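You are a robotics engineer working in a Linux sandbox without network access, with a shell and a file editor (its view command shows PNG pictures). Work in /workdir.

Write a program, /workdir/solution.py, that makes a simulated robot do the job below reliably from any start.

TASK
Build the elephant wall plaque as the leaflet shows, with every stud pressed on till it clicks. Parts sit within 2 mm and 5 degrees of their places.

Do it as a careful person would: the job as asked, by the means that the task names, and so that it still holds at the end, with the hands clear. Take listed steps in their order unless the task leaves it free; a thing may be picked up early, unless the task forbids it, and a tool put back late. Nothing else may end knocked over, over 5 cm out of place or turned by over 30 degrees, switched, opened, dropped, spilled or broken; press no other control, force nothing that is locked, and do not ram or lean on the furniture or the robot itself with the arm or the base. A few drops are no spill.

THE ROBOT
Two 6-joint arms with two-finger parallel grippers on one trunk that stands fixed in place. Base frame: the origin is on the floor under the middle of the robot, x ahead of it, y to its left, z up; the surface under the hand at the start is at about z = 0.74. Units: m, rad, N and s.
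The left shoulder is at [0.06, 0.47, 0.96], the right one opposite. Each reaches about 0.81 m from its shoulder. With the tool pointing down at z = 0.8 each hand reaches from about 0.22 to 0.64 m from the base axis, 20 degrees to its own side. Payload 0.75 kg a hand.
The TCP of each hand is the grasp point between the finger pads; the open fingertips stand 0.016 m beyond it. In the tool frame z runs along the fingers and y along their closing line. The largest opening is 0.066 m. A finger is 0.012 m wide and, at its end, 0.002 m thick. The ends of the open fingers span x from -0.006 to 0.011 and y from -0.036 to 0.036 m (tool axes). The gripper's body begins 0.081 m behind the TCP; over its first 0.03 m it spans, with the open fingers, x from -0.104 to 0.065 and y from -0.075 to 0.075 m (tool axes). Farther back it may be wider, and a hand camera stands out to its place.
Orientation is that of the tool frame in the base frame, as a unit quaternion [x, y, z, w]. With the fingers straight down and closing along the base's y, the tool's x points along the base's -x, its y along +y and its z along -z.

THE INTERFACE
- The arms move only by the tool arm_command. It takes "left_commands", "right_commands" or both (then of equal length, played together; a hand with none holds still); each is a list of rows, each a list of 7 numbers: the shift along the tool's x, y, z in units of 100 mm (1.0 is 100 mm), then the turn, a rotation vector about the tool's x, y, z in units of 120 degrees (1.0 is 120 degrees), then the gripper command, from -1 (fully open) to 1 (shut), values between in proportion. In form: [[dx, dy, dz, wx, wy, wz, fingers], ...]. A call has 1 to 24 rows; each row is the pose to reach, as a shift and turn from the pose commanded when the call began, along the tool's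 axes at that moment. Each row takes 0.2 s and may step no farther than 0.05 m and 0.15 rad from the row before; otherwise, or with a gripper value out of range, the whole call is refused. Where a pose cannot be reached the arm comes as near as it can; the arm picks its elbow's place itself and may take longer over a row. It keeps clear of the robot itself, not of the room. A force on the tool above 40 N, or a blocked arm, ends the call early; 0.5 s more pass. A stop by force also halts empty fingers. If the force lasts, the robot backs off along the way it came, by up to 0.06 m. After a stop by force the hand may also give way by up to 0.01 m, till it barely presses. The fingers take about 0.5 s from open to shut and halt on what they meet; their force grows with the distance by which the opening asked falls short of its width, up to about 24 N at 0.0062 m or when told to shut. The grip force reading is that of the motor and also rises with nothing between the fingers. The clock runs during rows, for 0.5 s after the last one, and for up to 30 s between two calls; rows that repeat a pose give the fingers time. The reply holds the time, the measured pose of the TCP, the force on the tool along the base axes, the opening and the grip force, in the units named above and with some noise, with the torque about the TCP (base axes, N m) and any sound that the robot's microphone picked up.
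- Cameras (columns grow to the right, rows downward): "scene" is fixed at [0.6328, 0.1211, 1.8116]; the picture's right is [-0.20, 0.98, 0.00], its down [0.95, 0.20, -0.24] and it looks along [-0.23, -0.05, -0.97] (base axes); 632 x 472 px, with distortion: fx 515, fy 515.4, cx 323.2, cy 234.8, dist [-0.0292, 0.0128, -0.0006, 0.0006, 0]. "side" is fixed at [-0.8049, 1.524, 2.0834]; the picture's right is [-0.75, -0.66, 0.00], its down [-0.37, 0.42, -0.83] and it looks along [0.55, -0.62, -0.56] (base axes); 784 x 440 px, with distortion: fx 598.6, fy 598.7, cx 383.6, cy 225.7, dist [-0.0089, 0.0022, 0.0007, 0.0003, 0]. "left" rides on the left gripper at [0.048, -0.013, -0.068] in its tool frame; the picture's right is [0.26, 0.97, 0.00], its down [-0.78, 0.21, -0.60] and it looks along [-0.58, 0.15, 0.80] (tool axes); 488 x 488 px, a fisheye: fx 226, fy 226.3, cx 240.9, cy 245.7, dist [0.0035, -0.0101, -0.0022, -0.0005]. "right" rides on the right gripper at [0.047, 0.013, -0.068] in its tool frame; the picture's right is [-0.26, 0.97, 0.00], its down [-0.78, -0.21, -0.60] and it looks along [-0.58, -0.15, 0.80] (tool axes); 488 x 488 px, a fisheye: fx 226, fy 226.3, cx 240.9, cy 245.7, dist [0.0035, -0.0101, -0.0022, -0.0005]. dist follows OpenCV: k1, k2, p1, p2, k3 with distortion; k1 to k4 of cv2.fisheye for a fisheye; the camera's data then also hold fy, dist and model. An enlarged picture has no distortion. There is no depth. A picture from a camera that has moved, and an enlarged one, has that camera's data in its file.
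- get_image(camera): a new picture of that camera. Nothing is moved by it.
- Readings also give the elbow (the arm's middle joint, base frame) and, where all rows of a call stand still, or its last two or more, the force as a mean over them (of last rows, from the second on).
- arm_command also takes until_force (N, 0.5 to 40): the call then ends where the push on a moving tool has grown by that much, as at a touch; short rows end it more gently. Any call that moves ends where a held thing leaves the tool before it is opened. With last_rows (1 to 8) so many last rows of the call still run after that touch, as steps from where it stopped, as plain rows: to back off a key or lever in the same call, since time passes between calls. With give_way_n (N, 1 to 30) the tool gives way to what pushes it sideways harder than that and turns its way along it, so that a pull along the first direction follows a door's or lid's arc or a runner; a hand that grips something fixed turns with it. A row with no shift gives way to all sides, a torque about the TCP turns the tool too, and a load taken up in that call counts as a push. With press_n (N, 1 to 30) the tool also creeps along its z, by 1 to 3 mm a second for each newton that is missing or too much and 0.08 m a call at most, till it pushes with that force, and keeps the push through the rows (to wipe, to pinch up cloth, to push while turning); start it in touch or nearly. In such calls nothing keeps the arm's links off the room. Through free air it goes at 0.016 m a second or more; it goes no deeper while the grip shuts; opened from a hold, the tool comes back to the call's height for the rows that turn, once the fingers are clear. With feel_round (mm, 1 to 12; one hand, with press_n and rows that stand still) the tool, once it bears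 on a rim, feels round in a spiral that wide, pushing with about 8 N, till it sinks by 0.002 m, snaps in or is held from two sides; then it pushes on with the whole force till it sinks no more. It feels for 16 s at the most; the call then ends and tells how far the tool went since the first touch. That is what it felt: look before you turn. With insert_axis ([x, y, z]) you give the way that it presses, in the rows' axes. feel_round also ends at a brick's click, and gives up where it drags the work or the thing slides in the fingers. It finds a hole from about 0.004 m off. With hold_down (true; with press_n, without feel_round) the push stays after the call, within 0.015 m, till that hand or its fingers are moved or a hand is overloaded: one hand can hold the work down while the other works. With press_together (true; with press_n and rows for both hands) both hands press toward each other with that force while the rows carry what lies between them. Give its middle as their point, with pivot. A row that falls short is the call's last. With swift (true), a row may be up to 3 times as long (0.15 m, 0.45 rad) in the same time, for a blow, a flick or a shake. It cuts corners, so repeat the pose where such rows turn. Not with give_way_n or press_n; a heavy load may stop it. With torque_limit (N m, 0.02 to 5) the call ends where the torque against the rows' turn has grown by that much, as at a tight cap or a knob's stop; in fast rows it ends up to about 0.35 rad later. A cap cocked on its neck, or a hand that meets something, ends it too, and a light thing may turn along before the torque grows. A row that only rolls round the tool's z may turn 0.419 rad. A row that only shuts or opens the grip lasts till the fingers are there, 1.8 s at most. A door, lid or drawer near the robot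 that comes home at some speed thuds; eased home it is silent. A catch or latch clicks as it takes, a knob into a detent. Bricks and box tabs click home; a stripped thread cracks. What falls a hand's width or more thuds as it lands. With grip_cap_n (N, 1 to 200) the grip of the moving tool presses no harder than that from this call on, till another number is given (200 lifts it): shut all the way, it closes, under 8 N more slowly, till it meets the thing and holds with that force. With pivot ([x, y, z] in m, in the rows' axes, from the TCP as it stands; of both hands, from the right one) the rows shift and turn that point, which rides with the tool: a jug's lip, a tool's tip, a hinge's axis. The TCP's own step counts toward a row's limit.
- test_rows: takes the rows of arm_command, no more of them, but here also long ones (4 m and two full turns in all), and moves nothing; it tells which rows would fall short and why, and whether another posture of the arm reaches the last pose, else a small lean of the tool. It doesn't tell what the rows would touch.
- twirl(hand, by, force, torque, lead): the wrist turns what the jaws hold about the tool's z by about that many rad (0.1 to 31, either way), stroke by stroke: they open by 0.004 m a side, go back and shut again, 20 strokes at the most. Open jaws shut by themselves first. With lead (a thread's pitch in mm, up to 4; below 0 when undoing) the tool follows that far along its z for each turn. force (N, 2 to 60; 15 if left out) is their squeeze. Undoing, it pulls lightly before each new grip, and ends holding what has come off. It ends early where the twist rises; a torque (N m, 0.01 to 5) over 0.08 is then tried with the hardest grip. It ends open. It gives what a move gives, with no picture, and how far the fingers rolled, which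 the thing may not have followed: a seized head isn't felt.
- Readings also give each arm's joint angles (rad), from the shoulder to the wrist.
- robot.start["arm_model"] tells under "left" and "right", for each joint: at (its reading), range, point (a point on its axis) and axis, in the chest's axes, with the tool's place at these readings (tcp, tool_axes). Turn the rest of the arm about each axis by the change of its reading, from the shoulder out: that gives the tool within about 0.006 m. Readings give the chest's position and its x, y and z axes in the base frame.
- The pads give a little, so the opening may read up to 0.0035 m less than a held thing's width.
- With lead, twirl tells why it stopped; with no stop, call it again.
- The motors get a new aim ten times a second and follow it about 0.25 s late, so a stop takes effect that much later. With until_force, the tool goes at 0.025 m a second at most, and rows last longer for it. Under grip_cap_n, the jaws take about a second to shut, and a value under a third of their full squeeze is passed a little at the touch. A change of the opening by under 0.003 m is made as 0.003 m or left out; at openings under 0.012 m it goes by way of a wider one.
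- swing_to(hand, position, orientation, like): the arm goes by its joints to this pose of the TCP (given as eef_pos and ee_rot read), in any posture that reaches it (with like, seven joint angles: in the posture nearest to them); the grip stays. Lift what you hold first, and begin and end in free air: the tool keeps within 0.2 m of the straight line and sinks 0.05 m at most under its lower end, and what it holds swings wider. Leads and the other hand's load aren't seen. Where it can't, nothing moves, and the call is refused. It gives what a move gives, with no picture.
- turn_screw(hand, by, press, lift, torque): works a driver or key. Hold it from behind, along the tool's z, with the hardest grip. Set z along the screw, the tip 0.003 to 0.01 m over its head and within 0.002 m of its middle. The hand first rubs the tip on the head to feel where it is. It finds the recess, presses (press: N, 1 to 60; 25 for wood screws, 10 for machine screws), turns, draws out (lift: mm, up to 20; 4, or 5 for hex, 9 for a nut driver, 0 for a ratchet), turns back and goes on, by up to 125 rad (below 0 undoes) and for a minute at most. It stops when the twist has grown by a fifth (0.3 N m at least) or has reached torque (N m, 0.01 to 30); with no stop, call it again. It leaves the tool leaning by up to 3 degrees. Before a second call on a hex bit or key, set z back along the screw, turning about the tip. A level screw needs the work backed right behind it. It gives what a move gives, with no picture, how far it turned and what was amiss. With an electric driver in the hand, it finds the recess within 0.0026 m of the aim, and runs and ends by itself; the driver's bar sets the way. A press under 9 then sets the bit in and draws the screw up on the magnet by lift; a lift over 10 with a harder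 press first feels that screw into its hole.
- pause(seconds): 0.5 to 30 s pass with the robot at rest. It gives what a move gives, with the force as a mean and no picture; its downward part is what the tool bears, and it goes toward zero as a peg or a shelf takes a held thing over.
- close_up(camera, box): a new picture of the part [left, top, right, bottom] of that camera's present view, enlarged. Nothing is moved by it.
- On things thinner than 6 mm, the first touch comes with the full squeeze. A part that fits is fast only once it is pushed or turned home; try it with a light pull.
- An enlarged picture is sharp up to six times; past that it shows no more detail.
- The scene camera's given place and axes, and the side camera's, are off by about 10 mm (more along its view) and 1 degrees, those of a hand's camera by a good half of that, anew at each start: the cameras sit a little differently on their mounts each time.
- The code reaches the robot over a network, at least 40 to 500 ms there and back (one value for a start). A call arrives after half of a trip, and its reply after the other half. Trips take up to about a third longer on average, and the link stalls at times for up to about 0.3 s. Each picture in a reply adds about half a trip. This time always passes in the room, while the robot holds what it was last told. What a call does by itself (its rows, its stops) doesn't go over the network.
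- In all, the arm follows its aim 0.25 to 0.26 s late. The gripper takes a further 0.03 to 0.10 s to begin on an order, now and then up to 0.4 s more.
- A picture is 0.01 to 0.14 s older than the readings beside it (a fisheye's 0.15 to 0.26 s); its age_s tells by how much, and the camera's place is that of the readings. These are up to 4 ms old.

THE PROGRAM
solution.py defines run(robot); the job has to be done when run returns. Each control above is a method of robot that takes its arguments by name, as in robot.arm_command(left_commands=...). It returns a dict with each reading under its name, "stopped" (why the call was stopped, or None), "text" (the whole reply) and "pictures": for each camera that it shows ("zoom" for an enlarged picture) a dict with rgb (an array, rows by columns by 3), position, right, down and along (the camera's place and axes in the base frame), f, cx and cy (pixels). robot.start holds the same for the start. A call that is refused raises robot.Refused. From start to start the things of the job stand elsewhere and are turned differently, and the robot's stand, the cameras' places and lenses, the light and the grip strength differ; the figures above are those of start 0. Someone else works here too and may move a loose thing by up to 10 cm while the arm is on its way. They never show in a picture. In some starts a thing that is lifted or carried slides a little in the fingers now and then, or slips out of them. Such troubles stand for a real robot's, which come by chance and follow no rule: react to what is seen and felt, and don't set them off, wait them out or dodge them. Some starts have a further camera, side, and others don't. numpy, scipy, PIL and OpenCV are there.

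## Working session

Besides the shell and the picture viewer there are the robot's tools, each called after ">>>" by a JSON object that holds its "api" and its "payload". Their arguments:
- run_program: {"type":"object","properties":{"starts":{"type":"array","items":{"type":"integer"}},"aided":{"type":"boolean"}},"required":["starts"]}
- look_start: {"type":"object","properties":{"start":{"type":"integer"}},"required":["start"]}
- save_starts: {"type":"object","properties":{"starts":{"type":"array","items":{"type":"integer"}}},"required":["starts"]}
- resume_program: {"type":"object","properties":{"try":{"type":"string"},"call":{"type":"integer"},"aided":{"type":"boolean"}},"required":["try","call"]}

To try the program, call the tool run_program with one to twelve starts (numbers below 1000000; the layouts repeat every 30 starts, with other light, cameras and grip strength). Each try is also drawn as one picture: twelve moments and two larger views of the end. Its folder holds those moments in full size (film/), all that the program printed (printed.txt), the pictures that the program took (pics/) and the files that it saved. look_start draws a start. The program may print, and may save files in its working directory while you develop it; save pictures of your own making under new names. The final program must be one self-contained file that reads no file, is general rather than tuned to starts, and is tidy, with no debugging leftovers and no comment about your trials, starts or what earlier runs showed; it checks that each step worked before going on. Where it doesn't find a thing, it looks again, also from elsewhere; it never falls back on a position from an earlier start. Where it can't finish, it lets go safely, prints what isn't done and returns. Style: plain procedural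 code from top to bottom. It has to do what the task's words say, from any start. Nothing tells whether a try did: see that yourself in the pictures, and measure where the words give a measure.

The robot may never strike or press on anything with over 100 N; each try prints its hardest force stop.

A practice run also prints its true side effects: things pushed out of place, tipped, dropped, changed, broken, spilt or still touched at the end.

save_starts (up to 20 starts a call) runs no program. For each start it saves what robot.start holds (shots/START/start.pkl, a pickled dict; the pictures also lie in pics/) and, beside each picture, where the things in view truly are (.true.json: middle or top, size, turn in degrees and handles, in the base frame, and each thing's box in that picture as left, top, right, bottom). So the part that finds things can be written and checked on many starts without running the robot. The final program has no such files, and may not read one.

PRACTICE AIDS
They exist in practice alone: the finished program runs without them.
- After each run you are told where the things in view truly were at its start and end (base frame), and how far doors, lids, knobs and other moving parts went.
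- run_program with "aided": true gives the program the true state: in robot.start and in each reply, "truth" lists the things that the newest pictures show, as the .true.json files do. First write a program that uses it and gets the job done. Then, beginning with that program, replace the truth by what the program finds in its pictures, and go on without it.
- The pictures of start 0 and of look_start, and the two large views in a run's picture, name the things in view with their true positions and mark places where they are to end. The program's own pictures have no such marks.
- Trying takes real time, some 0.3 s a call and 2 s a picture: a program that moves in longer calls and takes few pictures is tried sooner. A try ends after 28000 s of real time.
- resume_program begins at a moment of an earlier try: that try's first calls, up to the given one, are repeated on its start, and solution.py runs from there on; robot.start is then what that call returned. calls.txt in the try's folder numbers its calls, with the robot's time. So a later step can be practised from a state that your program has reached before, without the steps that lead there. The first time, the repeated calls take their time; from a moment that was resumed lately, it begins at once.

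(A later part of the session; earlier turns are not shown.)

```bash
cd /workdir && ls -la . src dev && wc -l src/*.py && cat src/s0_head.py src/s1_models.py
```

```text
.:
total 88
drwxr-xr-x  9 agent agent  4096 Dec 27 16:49 .
drwxr-xr-x 22 root  root   4096 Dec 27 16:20 ..
drwxr-xr-x  2 agent agent  4096 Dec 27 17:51 __pycache__
drwxr-xr-x  2 agent agent  4096 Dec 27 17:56 dev
drwxr-xr-x  2 agent agent  4096 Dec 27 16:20 pics
drwxr-xr-x 28 agent agent  4096 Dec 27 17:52 runs
drwxr-xr-x 22 agent agent  4096 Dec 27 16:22 shots
-rw-r--r--  1 agent agent 46225 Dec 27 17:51 solution.py
drwxr-xr-x  2 agent agent  4096 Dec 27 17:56 src
drwxr-xr-x  3 agent agent  4096 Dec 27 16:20 start0

dev:
total 334680
drwxr-xr-x 2 agent agent      4096 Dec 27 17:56 .
drwxr-xr-x 9 agent agent      4096 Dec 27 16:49 ..
-rw-r--r-- 1 agent agent      2202 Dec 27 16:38 TZ.pkl
-rw-r--r-- 1 agent agent       278 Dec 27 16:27 T_scene0.pkl
-rw-r--r-- 1 agent agent     34629 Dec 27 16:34 ba.pkl
-rw-r--r-- 1 agent agent      1723 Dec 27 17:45 c1.py
-rw-r--r-- 1 agent agent       571 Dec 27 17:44 c2.py
-rw-r--r-- 1 agent agent      2178 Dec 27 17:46 c3.py
-rw-r--r-- 1 agent agent      1401 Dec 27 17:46 c4.py
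-rw-r--r-- 1 agent agent      1724 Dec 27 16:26 cam.py
-rw-r--r-- 1 agent agent       925 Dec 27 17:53 d1.py
-rw-r--r-- 1 agent agent      1637 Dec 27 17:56 d2.py
-rw-r--r-- 1 agent agent      1292 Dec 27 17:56 dbg.py
-rw-r--r-- 1 agent agent      1248 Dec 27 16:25 e1.py
-rw-r--r-- 1 agent agent      1078 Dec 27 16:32 e2.py
-rw-r--r-- 1 agent agent      1797 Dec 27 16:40 e3.py
-rw-r--r-- 1 agent agent      2168 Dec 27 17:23 e4.py
-rw-r--r-- 1 agent agent      1351 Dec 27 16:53 e5.py
-rw-r--r-- 1 agent agent      2163 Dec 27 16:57 e6.py
-rw-r--r-- 1 agent agent      1088 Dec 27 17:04 e7.py
-rw-r--r-- 1 agent agent      2256 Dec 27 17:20 e8.py
-rw-r--r-- 1 agent agent       512 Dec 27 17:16 e9.py
-rw-r--r-- 1 agent agent      1349 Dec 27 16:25 explib.py
-rw-r--r-- 1 agent agent       983 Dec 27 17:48 f1.py
-rw-r--r-- 1 agent agent      1201 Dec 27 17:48 f2.py
-rw-r--r-- 1 agent agent      1186 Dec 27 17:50 f3.py
-rw-r--r-- 1 agent agent      2138 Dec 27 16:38 k1.py
-rw-r--r-- 1 agent agent      1577 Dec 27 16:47 k2.py
-rw-r--r-- 1 agent agent     57487 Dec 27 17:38 k3.pkl
-rw-r--r-- 1 agent agent       859 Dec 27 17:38 k3.py
-rw-r--r-- 1 agent agent      1260 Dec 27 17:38 k4.py
-rw-r--r-- 1 agent agent      7920 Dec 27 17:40 k5.pkl
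-rw-r--r-- 1 agent agent      1725 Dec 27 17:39 k5.py
-rw-r--r-- 1 agent agent       842 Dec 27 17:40 k6.py
-rw-r--r-- 1 agent agent       377 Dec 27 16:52 l1.py
-rw-r--r-- 1 agent agent       533 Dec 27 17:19 l10.py
-rw-r--r-- 1 agent agent       908 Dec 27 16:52 l2.py
-rw-r--r-- 1 agent agent       534 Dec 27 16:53 l3.py
-rw-r--r-- 1 agent agent      1092 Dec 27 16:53 l4.py
-rw-r--r-- 1 agent agent       606 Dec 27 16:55 l5.py
-rw-r--r-- 1 agent agent       696 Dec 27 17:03 l6.py
-rw-r--r-- 1 agent agent      1317 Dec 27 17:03 l7.py
-rw-r--r-- 1 agent agent       705 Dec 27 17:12 l8.py
-rw-r--r-- 1 agent agent       388 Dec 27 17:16 l9.py
-rw-r--r-- 1 agent agent      1972 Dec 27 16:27 m1.py
-rw-r--r-- 1 agent agent      2618 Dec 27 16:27 m2.py
-rw-r--r-- 1 agent agent      7891 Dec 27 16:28 m3.py
-rw-r--r-- 1 agent agent      1491 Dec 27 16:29 m4.py
-rwxr-xr-x 1 agent agent       163 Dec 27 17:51 mk.sh
-rw-r--r-- 1 agent agent       872 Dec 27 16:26 mont.py
-rw-r--r-- 1 agent agent      2352 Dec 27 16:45 p1.py
-rw-r--r-- 1 agent agent  67466330 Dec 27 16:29 parts_raw.pkl
-rw-r--r-- 1 agent agent      1344 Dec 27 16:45 pins.pkl
-rw-r--r-- 1 agent agent  81903740 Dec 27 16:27 plaque_ortho.npy
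-rw-r--r-- 1 agent agent       865 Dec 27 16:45 r1.py
-rw-r--r-- 1 agent agent       507 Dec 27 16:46 r2.py
-rw-r--r-- 1 agent agent     13952 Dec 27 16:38 steps.npy
-rw-r--r-- 1 agent agent 192938124 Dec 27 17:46 studs.pkl
-rw-r--r-- 1 agent agent       775 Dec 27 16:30 t1.py
-rw-r--r-- 1 agent agent       952 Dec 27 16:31 t2.py
-rw-r--r-- 1 agent agent      1740 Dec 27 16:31 t3.py
-rw-r--r-- 1 agent agent      1120 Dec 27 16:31 t4.py
-rw-r--r-- 1 agent agent      1712 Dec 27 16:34 t5.py
-rw-r--r-- 1 agent agent      1473 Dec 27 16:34 t6.py
-rw-r--r-- 1 agent agent       469 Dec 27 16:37 t7.py
-rw-r--r-- 1 agent agent      1103 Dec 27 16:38 t8.py
-rw-r--r-- 1 agent agent      1873 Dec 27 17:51 util.py
-rw-r--r-- 1 agent agent       971 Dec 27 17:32 v1.py
-rw-r--r-- 1 agent agent       489 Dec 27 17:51 x1.py
-rw-r--r-- 1 agent agent      3184 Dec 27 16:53 xlib.py

src:
total 76
drwxr-xr-x 2 agent agent  4096 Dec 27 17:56 .
drwxr-xr-x 9 agent agent  4096 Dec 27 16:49 ..
-rw-r--r-- 1 agent agent   459 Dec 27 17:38 s0_head.py
-rw-r--r-- 1 agent agent 11577 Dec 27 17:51 s1_models.py
-rw-r--r-- 1 agent agent 10676 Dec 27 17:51 s2_vision.py
-rw-r--r-- 1 agent agent  4901 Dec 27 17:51 s3_kin.py
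-rw-r--r-- 1 agent agent  6544 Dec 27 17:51 s4_move.py
-rw-r--r-- 1 agent agent 14657 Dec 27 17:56 s5_look.py
-rw-r--r-- 1 agent agent  7567 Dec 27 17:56 s6_plan.py
   11 src/s0_head.py
  218 src/s1_models.py
  195 src/s2_vision.py
  104 src/s3_kin.py
  149 src/s4_move.py
  270 src/s5_look.py
  133 src/s6_plan.py
 1080 total
"""Builds the elephant wall plaque: ten flat parts go over the pins, then ten studs are pressed on.

Lengths are in mm and poses are 4 x 4 matrices.  Every thing has its own frame on its top face, z up.
The hand cameras measure each thing by its printed marks, and the hand is steered by what they see.
"""
import cv2
import numpy as np
from numpy.linalg import inv, norm
from scipy.optimize import least_squares
from scipy.spatial.transform import Rotation


# ---------------------------------------------------------------- small geometry

def pose(rotation=np.eye(3), place=(0, 0, 0)):
    result = np.eye(4)
    result[:3, :3], result[:3, 3] = rotation, place
    return result


def twist(v):
    """The pose of a shift v[:3] and a rotation vector v[3:]."""
    return pose(Rotation.from_rotvec(v[3:6]).as_matrix(), v[:3])


def untwist(T):
    return np.r_[T[:3, 3], Rotation.from_matrix(T[:3, :3]).as_rotvec()]


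def flat(x=0, y=0, z=0, yaw=0):
    return twist(np.array([x, y, z, 0, 0, yaw], float))


def yaw_of(T):
    return np.arctan2(T[1, 0], T[0, 0])


def tilt_of(T):
    return np.arccos(np.clip(T[2, 2], -1, 1))


def carry(T, points):
    return np.asarray(points, float) @ T[:3, :3].T + T[:3, 3]


def raised(T, height):
    return flat(z=height) @ T


def lifted(points, z=0.0):
    points = np.asarray(points, float)
    return np.concatenate([points, np.full(points.shape[:-1] + (1,), z)], -1)


def polygon(text):
    return np.array(text.replace(",", " ").split(), float).reshape(-1, 2)


def circle(centre, radius, count=32):
    angles = np.arange(count) * 2 * np.pi / count
    return np.add(centre, radius * np.c_[np.cos(angles), np.sin(angles)])


def box(x0, y0, x1, y1):
    return np.array([[x0, y0], [x1, y0], [x1, y1], [x0, y1]], float)


def walk(shape, step, first=0.5):
    """Points evenly spread round a closed polygon, with the normals there."""
    edges = np.roll(shape, -1, 0) - shape
    lengths = norm(edges, axis=1)
    ends = np.cumsum(lengths)
    count = max(4, round(ends[-1] / step))
    at = (np.arange(count) + first) * ends[-1] / count
    k = np.searchsorted(ends, at)
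    along = edges[k] / lengths[k, None]
    return shape[k] + along * (at - ends[k] + lengths[k])[:, None], along[:, ::-1] * [1, -1]


# ---------------------------------------------------------------- the kit

# The dark line that is printed just inside the edge of each part, and the other marks on the top faces.
BODY = polygon("""
    -86.9,17.4 -85.9,19.9 -84.3,21.7 -83,22.4 -79.7,23.6 -74.7,24.2 -64.8,24.4 -58.3,25 -34.5,28.2 -21,29.6
    -18.7,28.7 25.2,28.6 27.5,30 34.5,29.2 41.3,27.8 46.6,26.2 53.1,23.5 59.5,19.4 68.6,14.5 73.4,11.3 76,8.8
    78.2,5.6 80.8,-0.6 87.3,-22.7 87,-28 83.2,-24.3 77.8,-6.5 74.9,2.1 72,6.5 68.9,8.8 67.5,8.2 68.2,4.3
    68.9,-1.5 69,-6.3 67.6,-18.3 64.3,-15.7 61.3,-14 58,-12.9 53.5,-12.8 49,-14.3 45.5,-16.8 43,-20 41.3,-24.6
    33.3,-24.6 31.3,-20.6 28.6,-17.7 25,-15.7 20.1,-14.6 16.4,-15 11.5,-17.1 8.1,-20.3 5.6,-24.9 -8.3,-25.1
    -10.8,-20.4 -13.9,-17.2 -19,-14.9 -23.4,-14.6 -27.3,-15.5 -30.9,-17.4 -33.9,-20.4 -36.4,-25.6 -46,-25.6
    -48.6,-20.5 -52.4,-16.9 -58.5,-14.5 -62.6,-14.7 -65.6,-15.5 -69,-17.5 -72.2,-20.6 -77.6,-17.4 -81.3,-14.3
    -83.7,-10.6 -85.3,-6.9 -86.6,-0.7 -87.4,13.8""")
LEG = polygon("""
    -10.8,27.7 -9.7,31.1 -7.8,33.6 -5.1,35.7 -1.7,36.8 1.6,36.8 5.1,35.7 7.8,33.6 9.6,31.3 10.8,27.9 10.9,24.3
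    9.9,-13 10.9,-36 -13.9,-36 -13.9,-31.2 -10,-24.2 -8.9,-8.3 -10.9,25.7""")
TRUNK = polygon("""
    -40.5,27 -36.5,34.4 -32.6,38.4 -29.5,39.8 -25.2,39.4 -21,37.2 -18.1,34.6 -15.4,31.2 -13.4,27.7 -12.2,23.7
    -11.2,9.6 -9.7,-4.9 -8.8,-8.9 -6.1,-13.5 -3.3,-16.6 0.4,-19 6.2,-14.6 13.5,-7 20.4,3.7 23.4,6.7 27.4,8.3
    30.5,8.5 34.4,7.5 37.4,5.1 39.3,2.6 40.4,-1.7 39.7,-6.5 33.9,-18 30.4,-24 25.8,-29.8 20.7,-33.7 14.7,-36.9
    9.4,-38.9 3.3,-39.9 -3.4,-39.2 -9.5,-36.2 -14.4,-32.2 -18.3,-27.6 -20.9,-23.7 -23.4,-18.5 -25,-12.7
    -25.6,-6.6 -25.8,12.1 -25.2,21.8 -25.8,24.8 -28.5,28.7 -33.3,23.9 -35.4,22.7 -37.6,22.7 -39.8,24.3""")
HOWDAH = polygon("""
    -21.9,-25.4 -21.9,-3.1 -24.4,-1.1 -23.7,2 -21.3,5.6 -18.6,8.6 -15.2,11.8 -9.4,16.2 -3.1,19.2 -3.4,22.5
    -2.4,24.1 0,25.1 2.4,24.1 3.4,22.5 3.1,19.2 9.4,16.2 15.2,11.8 18.6,8.6 21.3,5.6 23.7,2 24.4,-1.1 21.9,-3.1
    21.9,-25.4""")
HOWDAH_DOTS = polygon("""
    -19.2,-3.5 -19.2,-12.3 -19.2,-16.8 -19.2,-21.3 -16.1,-22.6 -11.6,-22.6 -7.2,-22.6 -2.8,-22.6 1.7,-22.6
    6.1,-22.6 10.6,-22.6 15,-22.6 19.3,-22.4 19.3,-18 19.2,-13.5 19.2,-4.6 20.6,-0.6 19.9,2.8 17,6.3 13.8,9.3
    10.4,12.2 6.7,14.5 2.6,16.4 -1.6,17 -5.6,15.1 -9.4,12.8 -12.9,10.1 -16.2,7.1 -19.2,3.8 -21.5,0.1""")
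HEAD = polygon("""
    -28.4,6.6 -27.4,12.3 -26.5,16 -24.6,20.1 -22.8,22.3 -20.9,24 -17.4,26.2 -13.5,27.6 -8.9,28.8 -1.4,29.2
    7,28.1 12.1,26.2 16,24.1 18.9,21.4 22.1,17.2 24.1,13.7 25.8,9.7 27.4,4.7 28.1,0.8 28.5,-4.4 28.2,-9.8
    27.1,-14.7 25.5,-18.3 22.8,-21.1 18.9,-23.5 14.6,-25.3 10.1,-26.7 2.3,-28.6 -3.4,-29.1 -9.3,-28.9
    -13.1,-27.7 -16,-25.9 -18.9,-23.2 -22.4,-18.3 -25.6,-12 -27.4,-5.9 -28.5,1.4""")
TUSK = polygon("""
    -23.6,-15.1 -22.6,-14.6 -11.6,-18.8 -2.4,-19.4 -1,-20.5 -1,-22.5 -2.1,-24.7 -4,-25.9 -7.5,-25.9 -12.2,-24.8
    -14.9,-23.5 -19.6,-19.7""")
CAP = polygon("""
    -23.6,20.8 -15.6,24.8 -5.9,28.1 1.8,28.5 4.6,27.9 6.4,26.4 5.9,25 3,22.8 -0.3,21 -4.9,19.3 -12.3,18.6
    -21.7,19.2""")
CLOTH = polygon("""
    -29.7,-17.3 -27.2,18.7 -26.3,20.1 -24.6,20.9 24.6,20.9 26.3,20.1 27.2,18.7 29.7,-17.3 29.4,-19.2 28.1,-20.6
    26.2,-21 -26.2,-21 -28.1,-20.6 -29.4,-19.2""")
CLOTH_BAND = polygon("-27.4,-18.7 -24.9,18.6 24.9,18.6 27.4,-18.7")
CLOTH_FLOWER = polygon("""
    0,16 -1.9,15.4 -3.8,13.5 -6.2,13 -7.6,11.9 -8.3,10 -7.7,6.9 -8.3,4.4 -7.9,2.6 -6.9,1.3 -3.7,0.3 -2.3,-1.2
    0,-2.2 2.3,-1.2 3.7,0.3 6.9,1.3 7.9,2.6 8.3,4.4 7.7,6.9 8.3,10 7.6,11.9 6.2,13 3.8,13.5 1.9,15.4""")
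EAR = polygon("""
    -18.8,6.3 -18.5,10.6 -18,13.6 -16.6,17.1 -15,19.9 -12.2,23.1 -9.5,25.2 -6.1,26.4 -3.5,26.5 -0.4,26.3
    4.4,25.2 7.3,24.1 9.8,22.7 12.5,20.1 15,16.8 17,12.5 18.4,7.5 18.8,2.6 18.2,-2.6 16.1,-10.3 14.1,-14.8
    11.6,-18.1 8.1,-21.9 3.2,-25.5 0.1,-26.5 -2.6,-26.2 -5.4,-24.5 -8.5,-21.7 -11.9,-17.7 -14,-14.2 -15.5,-11.3
    -16.8,-7.6 -18.3,-1.3""")
EAR_LINE = polygon("""
    -16,6.2 -15.7,10 -15.2,13.1 -13.6,16.8 -12.1,19 -10.1,21.2 -7,23.2 -5.3,23.5 0,23.3 5,21.9 8.3,20.1
    10.6,17.8 12.5,15.4 15.1,9.5 15.7,6.4 16,2.5 15.2,-2.5 14.1,-7.1 11.5,-13.4 9.5,-16.4 6.7,-19.1 3.3,-21.9
    1.4,-23 0,-23.5 -1.8,-23.3 -3.8,-22 -6.3,-19.8 -10.2,-15.4 -13.1,-9.5 -14.3,-6.1 -15.4,-1.3""")
PETAL = polygon("0,6 1.4,6.7 3.6,8.7 5.1,12.7 4.4,14 2.7,15.7 0,17 -2.7,15.7 -4.4,14 -5.1,12.7 -3.6,8.7 -1.4,6.7")

ORANGE, RED, YELLOW, PINK = (175, 87, 45), (145, 50, 43), (185, 147, 30), (165, 69, 93)
WHITE, INK, TEAL, GREEN, WOOD = (195, 195, 195), (45, 28, 22), (45, 110, 105), (42, 97, 58), (135, 110, 78)
BRASS, BLACK = (150, 112, 42), (30, 30, 30)
THICK = 10.0        # of every flat part
RIM = 0.9           # from the dark line to the edge


def part(colour, line, holes, bore, marks=()):
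    """A mark is (colour, polygon, width of its stroke or 0 if it is filled)."""
    marks = list(marks) + [(INK, line, 0.55)] + [(INK, circle(hole, bore), 0) for hole in holes]
    points, outward = walk(line if cv2.contourArea(line.astype(np.float32), True) > 0 else line[::-1], 2.0)
    edge = points + RIM * outward
    return {"colour": colour, "line": line, "holes": np.array(holes), "marks": marks, "step": 1.0, "grain": 0.05,
            "edge": edge, "thick": THICK, "rims": np.array([lifted(edge), lifted(edge, -THICK)]),
            "outward": lifted(outward)}


def stud(colour, radius, thick, bevel, inlay=0):
    """A round stud with a bevelled top, which may bear a disc of another colour."""
    round_ = circle((0, 0), 1, 48)
    rims = np.array([lifted(round_ * (radius - bevel)), lifted(round_ * radius, -bevel), lifted(round_ * radius, -thick)])
    outward = lifted(round_)
    if inlay:
        rims = np.concatenate([rims, np.tile(lifted(round_ * inlay), (3, 1, 1))], 1)
        outward = np.vstack([outward, -outward])
    return {"colour": colour, "edge": round_ * radius, "thick": thick, "rims": rims, "outward": outward,
            "holes": np.zeros((1, 2)), "radius": radius, "inlay": inlay}


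def plaque():
    corners = ((140, 96), (-140, 96), (-140, -96), (140, -96))
    band = np.vstack([circle(corner, 4)[np.arange(8 * k, 8 * k + 9) % 32] for k, corner in enumerate(corners)])
    dots, across = walk(np.roll(band, -9, 0), 7.0227, first=0.931)
    marks = [(RED, band, 3.3), (GREEN, box(-70.2, -91.3, 136, -89.1), 0)]
    for centre in ((118, 74), (-118, -74)):
        shapes = [(TEAL, carry(flat(*centre, 0, k * np.pi / 4), lifted(PETAL))[:, :2]) for k in range(8)]
        for colour, shape in shapes + [(YELLOW, circle(centre, 5))]:
            marks += [(colour, shape, 0), (INK, shape, 0.45)]
    return {"colour": WHITE, "around": WOOD, "line": box(-148, -104, 148, 104), "marks": marks, "step": 3.0,
            "grain": 0.1, "dots": (dots, across[:, ::-1] * [1, -1])}


KIT = {
    "plaque": plaque(),
    "body": part(ORANGE, BODY, [(-74.23, 17.13), (-73.24, -2.83), (-16.32, -0.94), (21.64, -1.01)], 3.3,
                 [(INK, circle((86.4, -28.6), 5.2), 0)]),
    "leg": part(ORANGE, LEG, [(0, 26), (0, -18)], 3.3),
    "trunk": part(ORANGE, TRUNK, [(-16.38, -12.28), (29.57, -0.36)], 3.3),
    "howdah": part(RED, HOWDAH, [(0, -0.5), (0, -17.5)], 3.25,
                   [(YELLOW, circle(dot, 0.85), 0) for dot in HOWDAH_DOTS] + [(YELLOW, box(-21.6, -10.2, 21.6, -8.65), 0)]),
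    "head": part(ORANGE, HEAD, [(-13.45, 9.22), (16.54, 7.22), (17.56, -12.73)], 3.43,
                 [(RED, CAP, 0), (WHITE, TUSK, 0), (INK, TUSK, 0.5),
                  (WHITE, circle((-13.5, 9.2), 8.5), 0), (INK, circle((-13.5, 9.2), 8.5), 0.5)]),
    "cloth": part(YELLOW, CLOTH, [(-19, -7), (19, -7)], 3.37,
                  [(RED, CLOTH_BAND, 2.0), (GREEN, CLOTH_FLOWER, 0), (YELLOW, circle((0, 6.93), 3.8), 0),
                   (RED, circle((0, 6.93), 2.6), 0)]),
    "ear": part(PINK, EAR, [(-5.08, 10.38), (-4.1, -9.6)], 3.5, [(WHITE, EAR_LINE, 0.5)]),
    "yellow stud": stud(YELLOW, 10.0, 10.6, 1.3, 3.35),
    "mirror stud": stud(BRASS, 7.9, 10.6, 1.0, 5.75),
    "black stud": stud(BLACK, 6.5, 10.6, 1.5),
}


# The plaque's pins: x, y and height.
PINS = {
    "trunk": (-114, 14, 16.6), "eye": (-68, 26, 26.8), "upper neck": (-38, 24, 37), "lower neck": (-37, 4, 29.4),
    "front back": (20, 6, 26.8), "rear back": (58, 6, 26.8), "roof": (39, 64, 16.6), "seat": (39, 47, 9),
    "hip 1": (-24, -22, 9), "hip 2": (14, -22, 9), "hip 3": (56, -22, 9), "hip 4": (92, -20, 9),
    "foot 1": (-30.88, -65.46, 16.6), "foot 2": (12.46, -65.97, 16.6),
    "foot 3": (57.54, -65.97, 16.6), "foot 4": (99.64, -63.33, 16.6),
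}
LAYER = 10.1

# The leaflet's steps in their order: the kind of thing, the layers below it and the pins for its holes.
STEPS = (
    [("body", 0, ["upper neck", "lower neck", "front back", "rear back"])]
    + [("leg", 0, [f"hip {k}", f"foot {k}"]) for k in (1, 2, 3, 4)]
    + [("howdah", 0, ["roof", "seat"]), ("trunk", 0, ["trunk", "eye"])]
    + [("cloth", 1, ["front back", "rear back"]), ("head", 1, ["eye", "upper neck", "lower neck"])]
    + [("ear", 2, ["upper neck", "lower neck"])]
    + [("yellow stud", 1, [f"foot {k}"]) for k in (1, 2, 3, 4)]
    + [("mirror stud", 1, ["trunk"]), ("mirror stud", 3, ["upper neck"]), ("mirror stud", 1, ["roof"])]
    + [("mirror stud", 2, ["front back"]), ("mirror stud", 2, ["rear back"]), ("black stud", 2, ["eye"])]
)


def place_of(kind, layers, pins):
    """The pose on the plaque that puts a thing's holes over these pins."""
    holes, spots = KIT[kind]["holes"] @ [1, 1j], np.array([PINS[pin][:2] for pin in pins]) @ [1, 1j]
    yaw = np.angle(np.vdot(holes - holes.mean(), spots - spots.mean()))
    middle = spots.mean() - holes.mean() * np.exp(1j * yaw)
    return flat(middle.real, middle.imag, layers * LAYER + KIT[kind]["thick"], yaw)
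```

```bash
cd /workdir && cat src/s2_vision.py src/s3_kin.py src/s4_move.py
```

```text
# ---------------------------------------------------------------- measuring in pictures

BLURS = 0.1 * 2 ** (np.arange(14) / 2)      # the blurs (mm) at which a model's profiles are kept
SPACINGS = 0.05 + 0.5 * BLURS               # the spacing of a profile's samples at each blur
HALF = 6                                    # a profile has this many samples to each side
WINDOW = np.hanning(2 * HALF + 5)[2:-2] / np.hanning(2 * HALF + 5)[2:-2].sum()


def project(picture, points):
    """Pixels of points given in the camera's frame."""
    x, y, z = np.moveaxis(points, -1, 0)
    k = picture.get("dist")
    if picture.get("model") == "fisheye":
        r = np.hypot(x, y) + 1e-9
        t = np.arctan2(r, z)
        scale = t * (1 + k[0] * t ** 2 + k[1] * t ** 4 + k[2] * t ** 6 + k[3] * t ** 8) / r
        scale = np.where(t < 1.3, scale, 1e3)
    else:
        scale = 1 / np.maximum(z, 1e-3)
        if k is not None:
            r2 = np.minimum((x * x + y * y) * scale ** 2, 1.5)
            scale = scale * (1 + k[0] * r2 + k[1] * r2 ** 2)
    pixels = np.stack([x * scale * picture["f"] + picture["cx"],
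                       y * scale * picture.get("fy", picture["f"]) + picture["cy"]], -1)
    return np.clip(pixels - 0.25 * (picture.get("model") == "fisheye"), -9999, 9999)


def within(picture, pixels, margin=2):
    height, width = picture["rgb"].shape[:2]
    inside = (pixels > margin).all(-1) & (pixels[..., 0] < width - 1 - margin) & (pixels[..., 1] < height - 1 - margin)
    if picture.get("model") == "fisheye":
        inside &= norm(pixels - [width / 2, height / 2], axis=-1) < 0.485 * width
    return inside


def sample(image, pixels):
    return cv2.remap(image, pixels.astype(np.float32), None, cv2.INTER_CUBIC, borderMode=cv2.BORDER_REPLICATE)


def blurred(picture, blur):
    if blur not in picture:
        picture[blur] = cv2.GaussianBlur(picture["rgb"].astype(np.float32), (0, 0), blur)
    return picture[blur]


def prepare(model):
    """Paints a model and keeps, for sites along all its marks, the colour profile across the mark."""
    grain, low = model["grain"], model["line"].min(0) - 30
    width, height = np.ceil((np.ptp(model["line"], axis=0) + 60) / grain).astype(int)
    canvas = np.full((height, width, 3), model.get("around", model["colour"]), np.uint8)
    dots, lengthwise = model.get("dots", (np.zeros((0, 2)), np.zeros((0, 2))))
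    for colour, shape, stroke in ([(model["colour"], model["line"], 0)] + model["marks"]
                                  + [(YELLOW, circle(dot, 1.0), 0) for dot in dots]):
        corners = [np.round((shape - low) / grain * 16).astype(np.int32)]
        if stroke:
            cv2.polylines(canvas, corners, True, colour, round(stroke / grain) - 1, cv2.LINE_8, 4)
        else:
            cv2.fillPoly(canvas, corners, colour, cv2.LINE_8, 4)
    sites, normals = [], []
    for colour, shape, stroke in model["marks"]:
        points, across = walk(shape, model["step"])
        for side in ((-0.5, 0.5) if stroke > 1 else (0,)):
            sites.append(points + side * stroke * across)
            normals.append(across)
    sites, first = np.unique(np.vstack(sites), axis=0, return_index=True)
    normals = np.vstack([np.vstack(normals)[first], lengthwise, lengthwise])
    repeating = np.arange(len(normals)) >= len(sites)
    sites = np.vstack([sites, dots - lengthwise, dots + lengthwise])
    profiles, channels = [], []
    for blur, step in zip(BLURS, SPACINGS):
        while blur > 3 * grain:
            canvas, grain = cv2.pyrDown(canvas), 2 * grain
        offsets = np.arange(-HALF, HALF + 1) * step
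        image = cv2.GaussianBlur(canvas, (0, 0), 0.95 * blur / grain)
        cuts = sample(image, (sites[:, None] + offsets[:, None] * normals[:, None] - low) / grain).astype(float)
        cuts -= np.einsum("nlc,l->nc", cuts, WINDOW)[:, None]
        channels.append(np.einsum("nlc,l->nc", cuts ** 2, WINDOW).argmax(1))
        profiles.append(cuts[np.arange(len(sites)), :, channels[-1]])
    model.update(sites=lifted(sites), normals=lifted(normals), repeating=repeating,
                 profiles=np.array(profiles), channels=np.array(channels))


def match(model, picture, T, blur, reach):
    """Slides each site's profile along its normal.  T is the model's pose in the camera's frame."""
    sites, normals = model["sites"], model["normals"]
    pixels, size = pixel_sizes(picture, T, sites, normals)
    level = np.round(2 * np.log2(np.maximum(size, 1e-3) * np.hypot(blur, 1.0) / BLURS[0])).astype(int)
    aliased = model["repeating"] & ((reach > 4) | (level > 6))
    use = np.flatnonzero(within(picture, pixels, 5) & (level < len(BLURS)) & ~aliased)
    level = np.maximum(level[use], 0)
    template = model["profiles"][level, use]
    contrast = np.sqrt(template ** 2 @ WINDOW)
    keep = contrast > 4
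    use, level, template, contrast = use[keep], level[keep], template[keep], contrast[keep]
    if len(use) < 8:
        return None
    sites, normals, step = sites[use], normals[use], SPACINGS[level]
    offsets = np.arange(-HALF - reach, HALF + reach + 1) * step[:, None]
    pixels = project(picture, carry(T, sites[:, None] + offsets[..., None] * normals[:, None]))
    cuts = sample(blurred(picture, blur), pixels)[np.arange(len(use)), :, model["channels"][level, use]]
    cuts = np.lib.stride_tricks.sliding_window_view(cuts, 2 * HALF + 1, axis=1)
    spread = np.maximum(cuts ** 2 @ WINDOW - (cuts @ WINDOW) ** 2, 0) + (0.12 * contrast[:, None]) ** 2 + 1
    scores = np.einsum("nkl,nl->nk", cuts, template * WINDOW) / np.sqrt(spread) / contrast[:, None]
    scores *= within(picture, pixels[:, HALF:-HALF], 4)
    return {"use": use, "scores": scores, "step": step, "size": size[use], "slopes": slopes(T, sites, normals)}


def likeness(picture, colour):
    """How well each pixel has this hue, from 0 (grey, or another hue) to 1.  For black: how dark it is."""
    if colour not in picture:
        rgb = blurred(picture, 0.5) + 1
        if colour == BLACK:
            like = 1.25 - rgb.max(-1) / np.percentile(rgb.max(-1), 70) * 1.25
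        else:
            hue = np.divide(colour, sum(colour))
            like = 1 - norm(rgb / rgb.sum(-1, keepdims=True) - hue, axis=-1) / norm(hue - 1 / 3)
        picture[colour] = np.clip(like, 0, 1).astype(np.float32)
    return picture[colour]


def match_outline(model, picture, T, blur, reach):
    """Seeks the edge of a thing's colour: at its top or at its foot, whichever the camera sees outermost."""
    eye, rims, normals = inv(T)[:3, 3], model["rims"], model["outward"]
    seen = (rims - eye) * eye[2] / (eye[2] - rims[..., 2:])
    sites = rims[(seen * normals).sum(-1).argmax(0), np.arange(len(normals))]
    pixels, size = pixel_sizes(picture, T, sites, normals)
    use = np.flatnonzero(within(picture, pixels, 5) & (size < 5))
    if len(use) < 8:
        return None
    sites, normals, size = sites[use], normals[use], size[use]
    step = np.maximum(size, 0.15) * blur / 2
    offsets = np.arange(-3 - reach, 4 + reach) * step[:, None]
    pixels = project(picture, carry(T, sites[:, None] + offsets[..., None] * normals[:, None]))
    cuts = sample(likeness(picture, model["colour"]), pixels)
    fall = np.lib.stride_tricks.sliding_window_view(cuts, 7, axis=1) @ np.array([2, 3, 2, 0, -2, -3, -2]) / 7
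    scores = np.tanh(3.5 * fall) * within(picture, pixels[:, 3:-3], 4)
    return {"use": use, "scores": scores, "step": step, "size": size, "slopes": slopes(T, sites, normals)}


def pixel_sizes(picture, T, sites, normals):
    """The sites' pixels, and how many mm along each normal a pixel spans."""
    pixels = project(picture, carry(T, sites))
    across = project(picture, carry(T, sites + 0.1 * normals)) - pixels
    along = project(picture, carry(T, sites + 0.1 * np.cross(normals, (0, 0, 1)))) - pixels
    return pixels, 0.1 * norm(along, axis=1) / (np.abs(across[:, 0] * along[:, 1] - across[:, 1] * along[:, 0]) + 1e-9)


def slopes(T, sites, normals):
    """How far each site seems to move along its normal for a small twist of the model."""
    rays = sites - inv(T)[:3, 3]
    pull = normals.copy()
    pull[:, 2] = -(normals * rays).sum(1) / rays[:, 2]
    return np.c_[pull, np.cross(sites, pull)]


def peaks(found, nearness):
    """The offset (mm) and the score of each site's best match, near ones preferred."""
    scores = found["scores"]
    reach = scores.shape[1] // 2
    left, middle, right = scores[:, :-2], scores[:, 1:-1], scores[:, 2:]
    merit = np.where((middle >= left) & (middle >= right), middle, -1) - nearness * np.abs(np.arange(1 - reach, reach))
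    rows, best = np.arange(len(scores)), merit.argmax(1)
    a, b, c = left[rows, best], middle[rows, best], right[rows, best]
    offset = best + 1 - reach + np.clip(0.5 * (a - c) / np.minimum(a - 2 * b + c, -1e-6), -0.5, 0.5)
    return offset * found["step"], np.where(merit[rows, best] > -1, b, 0)


def refine(model, pictures, T, stages, prior=None, matcher=match):
    """Fits a model's pose to a picture, or to a list of them.  A stage is (blur, reach).

    prior is (pose, the spread of each part of a twist from it).  The result has the pose T, the number
    and share of the sites that agree with it, and its covariance."""
    pictures = pictures if isinstance(pictures, list) else [pictures]
    fit = {"T": T, "count": 0, "share": 0.0, "cov": np.eye(6) * 1e4}
    for blur, reach in stages:
        found = [f for f in (matcher(model, picture, inv(picture["pose"]) @ T, blur, reach) for picture in pictures) if f]
        if not found:
            return dict(fit, count=0, share=0.0)
        offset, score = np.hstack([peaks(f, 0.15 / reach) for f in found])
        unit = np.concatenate([np.maximum(f["size"] * np.hypot(blur, 1), 0.12) for f in found])
        rows, offset = np.vstack([f["slopes"] for f in found]) / unit[:, None], offset / unit
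        trust = np.clip((score - 0.55) / 0.35, 0, 1)
        stiff = 1 / np.square(prior[1] if prior else (50, 50, 50, 0.3, 0.3, 0.3))
        home = untwist(inv(T) @ prior[0]) if prior else np.zeros(6)
        change = np.zeros(6)
        for scale in np.geomspace(0.4 * reach, 0.35, 8):
            weight = trust / (1 + ((offset - rows @ change) / scale) ** 2 / 2) ** 2
            normal = rows.T @ (rows * weight[:, None]) + np.diag(stiff)
            change = np.linalg.solve(normal, rows.T @ (weight * offset) + stiff * home)
        T = T @ twist(change)
        good = (np.abs(offset - rows @ change) < 0.8) & (score > 0.7)
        fit = {"T": T, "count": int(good.sum()), "share": good.mean(), "cov": inv(normal)}
        fit["good"] = np.concatenate([f["use"] for f in found])[good]  #D
    return fit


# ---------------------------------------------------------------- the arms' geometry

JOINTS = [0, 1, 3, 4, 5, 6]             # the third of the seven readings is no joint
DOWN = np.diag([-1.0, 1.0, -1.0])       # the tool pointing down, its camera toward the robot
TIP = np.array([1.5, 0, 16])            # midway between the fingers' ends, in the tool frame
WRIST = np.array([0, 0, -200])
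STRETCH = 592                           # the farthest the wrist goes from the shoulder


def read_chain(start, hand):
    """An arm's joints and tool as the robot tells them."""
    model = start["arm_model"][hand]
    chest = pose(np.array(start["chest axes"]).T, 1000 * np.array(start["chest position"]))
    axes = np.array(model["axis"])[JOINTS] @ chest[:3, :3].T
    tool = pose(Rotation.from_matrix(np.array(model["tool_axes"]).T).as_matrix(), 1000 * np.array(model["tcp"]))
    return {"at": np.array(model["at"])[JOINTS], "range": np.array(model["range"])[JOINTS],
            "points": carry(chest, 1000 * np.array(model["point"])[JOINTS]),
            "axes": axes / norm(axes, axis=1)[:, None], "tool": chest @ tool}


def read_tool(reply, hand):
    return pose(Rotation.from_quat(reply[hand + "_ee_rot"]).as_matrix(), 1000 * np.array(reply[hand + "_eef_pos"]))


def read_camera(picture):
    axes = np.array([picture["right"], picture["down"], picture["along"]]).T
    return pose(Rotation.from_matrix(axes).as_matrix(), 1000 * np.array(picture["position"]))


def forward(chain, q):
    """The tool's pose at joint angles q, and the 6 x 6 Jacobian of its shift and turn."""
    T, points, axes = np.eye(4), np.zeros((6, 3)), np.zeros((6, 3))
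    for k in range(6):
        points[k], axes[k] = carry(T, chain["points"][k]), T[:3, :3] @ chain["axes"][k]
        turn = cv2.Rodrigues(chain["axes"][k] * (q[k] - chain["at"][k]))[0]
        T = T @ pose(turn, chain["points"][k] - turn @ chain["points"][k])
    T = T @ chain["tool"]
    return T, np.vstack([np.cross(axes, T[:3, 3] - points).T, axes.T])


def gap(T, goal):
    """The shift and the turn, both along the base's axes, that lead from T to goal."""
    return np.r_[goal[:3, 3] - T[:3, 3], Rotation.from_matrix(goal[:3, :3] @ T[:3, :3].T).as_rotvec()]


def solve(chain, goal, q):
    """The joint angles near q that bring the tool to goal."""
    for _ in range(20):
        T, jacobian = forward(chain, q)
        step = np.linalg.solve(jacobian.T @ jacobian + 1e-5 * np.eye(6), jacobian.T @ gap(T, goal))
        q = q + step / max(1, np.abs(step).max() / 0.3)
        if np.abs(step).max() < 1e-5:
            break
    return q


def stretch(chain, T):
    return norm(carry(T, WRIST) - chain["points"][1])


def drawn_in(chain, T, limit=STRETCH):
    """The pose, shifted level toward the shoulder if the wrist would be farther from it than limit."""
    out = carry(T, WRIST) - chain["points"][1]
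    share = min(1, np.sqrt(max(limit ** 2 - out[2] ** 2, 1)) / norm(out[:2]))
    return flat(*(share - 1) * out[:2]) @ T


def posture(chain, goal):
    """The joint angles for a pose, elbow up and wrist bent down."""
    out = carry(goal, WRIST) - chain["points"][1]
    bearing, rise = np.arctan2(out[1], out[0]), np.arctan2(out[2], norm(out[:2]))
    bend, sign = np.arccos(min(norm(out), 600) / 606), np.sign(chain["axes"][0, 2])
    shoulder, elbow = np.pi / 2 - rise - bend - 0.197, 2 * bend + 0.197
    roll = bearing - np.arctan2(-goal[0, 1], goal[1, 1])
    q = solve(chain, goal, np.array([sign * bearing, shoulder, elbow, 0, np.pi - shoulder - elbow, sign * roll]))
    return np.r_[q[:5], (q[5] + np.pi) % (2 * np.pi) - np.pi]


def in_range(chain, q):
    return (q > chain["range"][:, 0] + 0.12).all() and (q < chain["range"][:, 1] - 0.12).all()


def line(chain, q, goal):
    """Joint angles along a straight line to goal.  The tool turns about the vertical, so its load stays level."""
    start, change = forward(chain, q)[0], posture(chain, goal) - q
    turn = goal[:3, :3] @ start[:3, :3].T
    spin = np.arctan2(turn[1, 0] - turn[0, 1], turn[0, 0] + turn[1, 1])
    spin += 2 * np.pi * np.round((np.sign(chain["axes"][0, 2]) * (change[0] - change[5]) - spin) / (2 * np.pi))
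    lean = Rotation.from_matrix(flat(yaw=-spin)[:3, :3] @ turn).as_rotvec()
    shift = goal[:3, 3] - start[:3, 3]
    count = int(max(np.hypot(spin, norm(lean)) / 0.11, norm(shift) / 25)) + 1
    path = []
    for share in np.arange(1, count + 1) / count:
        rotation = flat(yaw=share * spin)[:3, :3] @ cv2.Rodrigues(share * lean)[0] @ start[:3, :3]
        q = solve(chain, drawn_in(chain, pose(rotation, start[:3, 3] + share * shift), STRETCH + 6), q)
        path.append(q)
    return path


def leaning(place, yaw=0, lean=0):
    """The tool at a place, turned by yaw.  A lean above 0 points it outward and lowers the camera's side."""
    return flat(*place, yaw) @ twist(np.array([0, 0, 0, 0, -lean, 0])) @ pose(DOWN)


# ---------------------------------------------------------------- moving

ARMS = {}       # for each hand: its chain as told and as calibrated, its camera, its readings and its last command
WORK = {"plaque": None, "loose": [], "fitted": []}      # the plaque's pose, and the things beside it and on it


def set_up(robot):
    for hand in ("left", "right"):
        chain = read_chain(robot.start, hand)
        mount = inv(read_tool(robot.start, hand)) @ read_camera(robot.start["pictures"][hand])
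        ARMS[hand] = {"hand": hand, "told": chain, "true": chain, "mount": mount, "camera": mount,
                      "lens": robot.start["pictures"][hand], "opening": 66, "way": np.zeros(6), "load": None}
    note(robot.start)
    for arm in ARMS.values():
        arm["aim"] = arm["q"] + sag(arm, arm["q"])[0]
    for model in KIT.values():
        if "marks" in model:
            prepare(model)


def note(reply):
    """Keeps a reply's readings.  The joint angles are coarse, so the tool's pose is blended into them."""
    for hand, arm in ARMS.items():
        q = np.array(reply[hand + "_joint angles"])[JOINTS]
        T, jacobian = forward(arm["told"], q)
        weights = 0.0007 / np.repeat([0.1, 0.0008], 3)
        rows, misses = jacobian * weights[:, None], gap(T, read_tool(reply, hand)) * weights
        arm["q"] = q + np.linalg.solve(rows.T @ rows + np.eye(6), rows.T @ misses)
        arm["width"] = 1000 * reply[hand + "_gripper_width"]


def tool(arm):
    return forward(arm["true"], arm["q"])[0]


def sag(arm, q):
    """How far each joint's command has to lie beyond q for the arm's weight, and how far for its friction."""
    lever = -forward(arm["told"], q)[1][2, 1] / 500
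    return (np.array([0, 9.8 - 29.4 * lever, -9, 0, 0, 0]) / 1000,
            np.array([5.5, 15.2 * lever - 2.8, 7, 2, 2.5, 4.5]) / 1000)


def play(robot, arm, aims, **options):
    """Sends joint commands as rows.  Returns the last reply."""
    for first in range(0, len(aims), 24):
        base = inv(forward(arm["told"], arm["aim"])[0])
        steps = [untwist(base @ forward(arm["told"], aim)[0]) for aim in aims[first:first + 24]]
        rows = [np.round(np.r_[v[:3] / 100, v[3:] / np.radians(120), 1 - arm["opening"] / 33], 5).tolist() for v in steps]
        reply = robot.arm_command(**{arm["hand"] + "_commands": rows}, **options)
        note(reply)
        arm["aim"] = arm["q"] if reply["stopped"] else aims[first:first + 24][-1]
        if reply["stopped"]:
            dbg("STOPPED", reply["stopped"])  #D
            break
    return reply


def move(robot, arm, *goals, rest=3):
    """Takes the tool along straight lines through these poses, and lets it come to rest."""
    path, aims = [arm["q"]], []
    for goal in goals:
        path += line(arm["true"], path[-1], goal)
    for before, q in zip(path, path[1:]):
        arm["way"] = np.clip(arm["way"] + (q - before) / 0.002, -1, 1)
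        weight, friction = sag(arm, q)
        aims.append(q + weight + arm["way"] * friction)
    if np.abs(aims[0] - path[1] + path[0] - arm["aim"]).max() > 0.03:
        aims.insert(0, arm["q"] + sag(arm, arm["q"])[0])
    if play(robot, arm, aims + aims[-1:] * rest)["stopped"]:
        raise RuntimeError(f"the {arm['hand']} arm met something on its way")
    if rest:
        weight, friction = sag(arm, arm["q"])
        arm["aim"] = arm["q"] + weight + np.clip(arm["aim"] - arm["q"] - weight, -friction - 0.006, friction + 0.006)


def nudge(robot, arm, shift, count=1, **options):
    """Shifts the command without any turn, which the arm follows most truly."""
    start = forward(arm["told"], arm["aim"])[0]
    shift = start[:3, :3] @ forward(arm["true"], arm["aim"])[0][:3, :3].T @ shift
    aims = [solve(arm["told"], flat(*shift * (k + 1) / count) @ start, arm["aim"]) for k in range(count)]
    return play(robot, arm, aims, **options)


def grip(robot, arm, opening):
    arm["opening"] = np.clip(opening, 0, 66)
    return play(robot, arm, [arm["aim"]] * 3)


def sink(robot, arm, goal, point, gates, room):
    """Lowers the tool to goal, steering a point that rides with it.  Returns the height that is left.

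    A gate is a height at which something could be met; there the point has to be in line to within room."""
    lag = waited = 0
    for _ in range(30):
        T, jacobian = forward(arm["true"], arm["q"])
        miss = carry(goal, point) - carry(T, point)
        height, miss = -miss[2], miss * [1, 1, 0]
        TRACE.append("%.1f/%.1f" % (height, norm(miss)))  #D
        if height < 0.7 or lag > 7:
            break
        gate = max([gate for gate in gates if gate < height + 1], default=None)
        if gate is None:
            drop = height + 0.3
        elif height > gate + 4:
            drop = height - gate - 2.5
        elif norm(miss) > room and waited < 6:
            drop, waited = 0.4, waited + 1
        else:
            drop = min(max(height - gate, 0) + 3, height + 0.3)
        across = jacobian[:3, 0] / norm(jacobian[:3, 0])
        shift = np.clip(0.45 * miss, -3, 3) - [0, 0, drop]
        if abs(miss @ across) > 0.25:
            way = np.sign(miss @ across)
            shift += (way - arm["way"][0]) * 0.0039 * jacobian[:3, 0]
            arm["way"][0] = way
        if nudge(robot, arm, shift, int(drop / 8) + 1)["stopped"]:
            break
        lag = max(0, lag + drop - carry(T, point)[2] + carry(tool(arm), point)[2] - 0.3)
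    dbg("sink", " ".join(TRACE)); TRACE.clear()  #D
    return height


def travel(robot, arm, goal, rest=3):
    """Goes up, across and down to goal.  A wide turn is made over the near half of the table."""
    start, stops = tool(arm), []
    wide = norm(gap(start, goal)[3:]) > 0.5
    for T in (start, goal):
        T = raised(T, max(0, WORK["plaque"][2, 3] + 62 - carry(T, TIP)[2]))
        stops.append([T, flat(x=min(0, WORK["plaque"][0, 3] - 20 - T[0, 3]) * wide) @ T])
    way = [start] + stops[0] + stops[1][::-1] + [goal]
    move(robot, arm, *[T for before, T in zip(way, way[1:]) if T is goal or norm(gap(before, T)) > 2], rest=rest)


def park(robot, arm):
    """Takes a hand up and back to its own side, out of the other's way."""
    home = leaning(arm["told"]["points"][1] * [1, 0.9, 0] + [240, 0, 950])
    if norm(gap(tool(arm), home)[:3]) > 30:
        if WORK["plaque"] is None:
            move(robot, arm, home, rest=0)
        else:
            travel(robot, arm, home, rest=0)


def take_turn(robot, arm):
    for other in ARMS.values():
        if other is not arm:
            park(robot, other)
```

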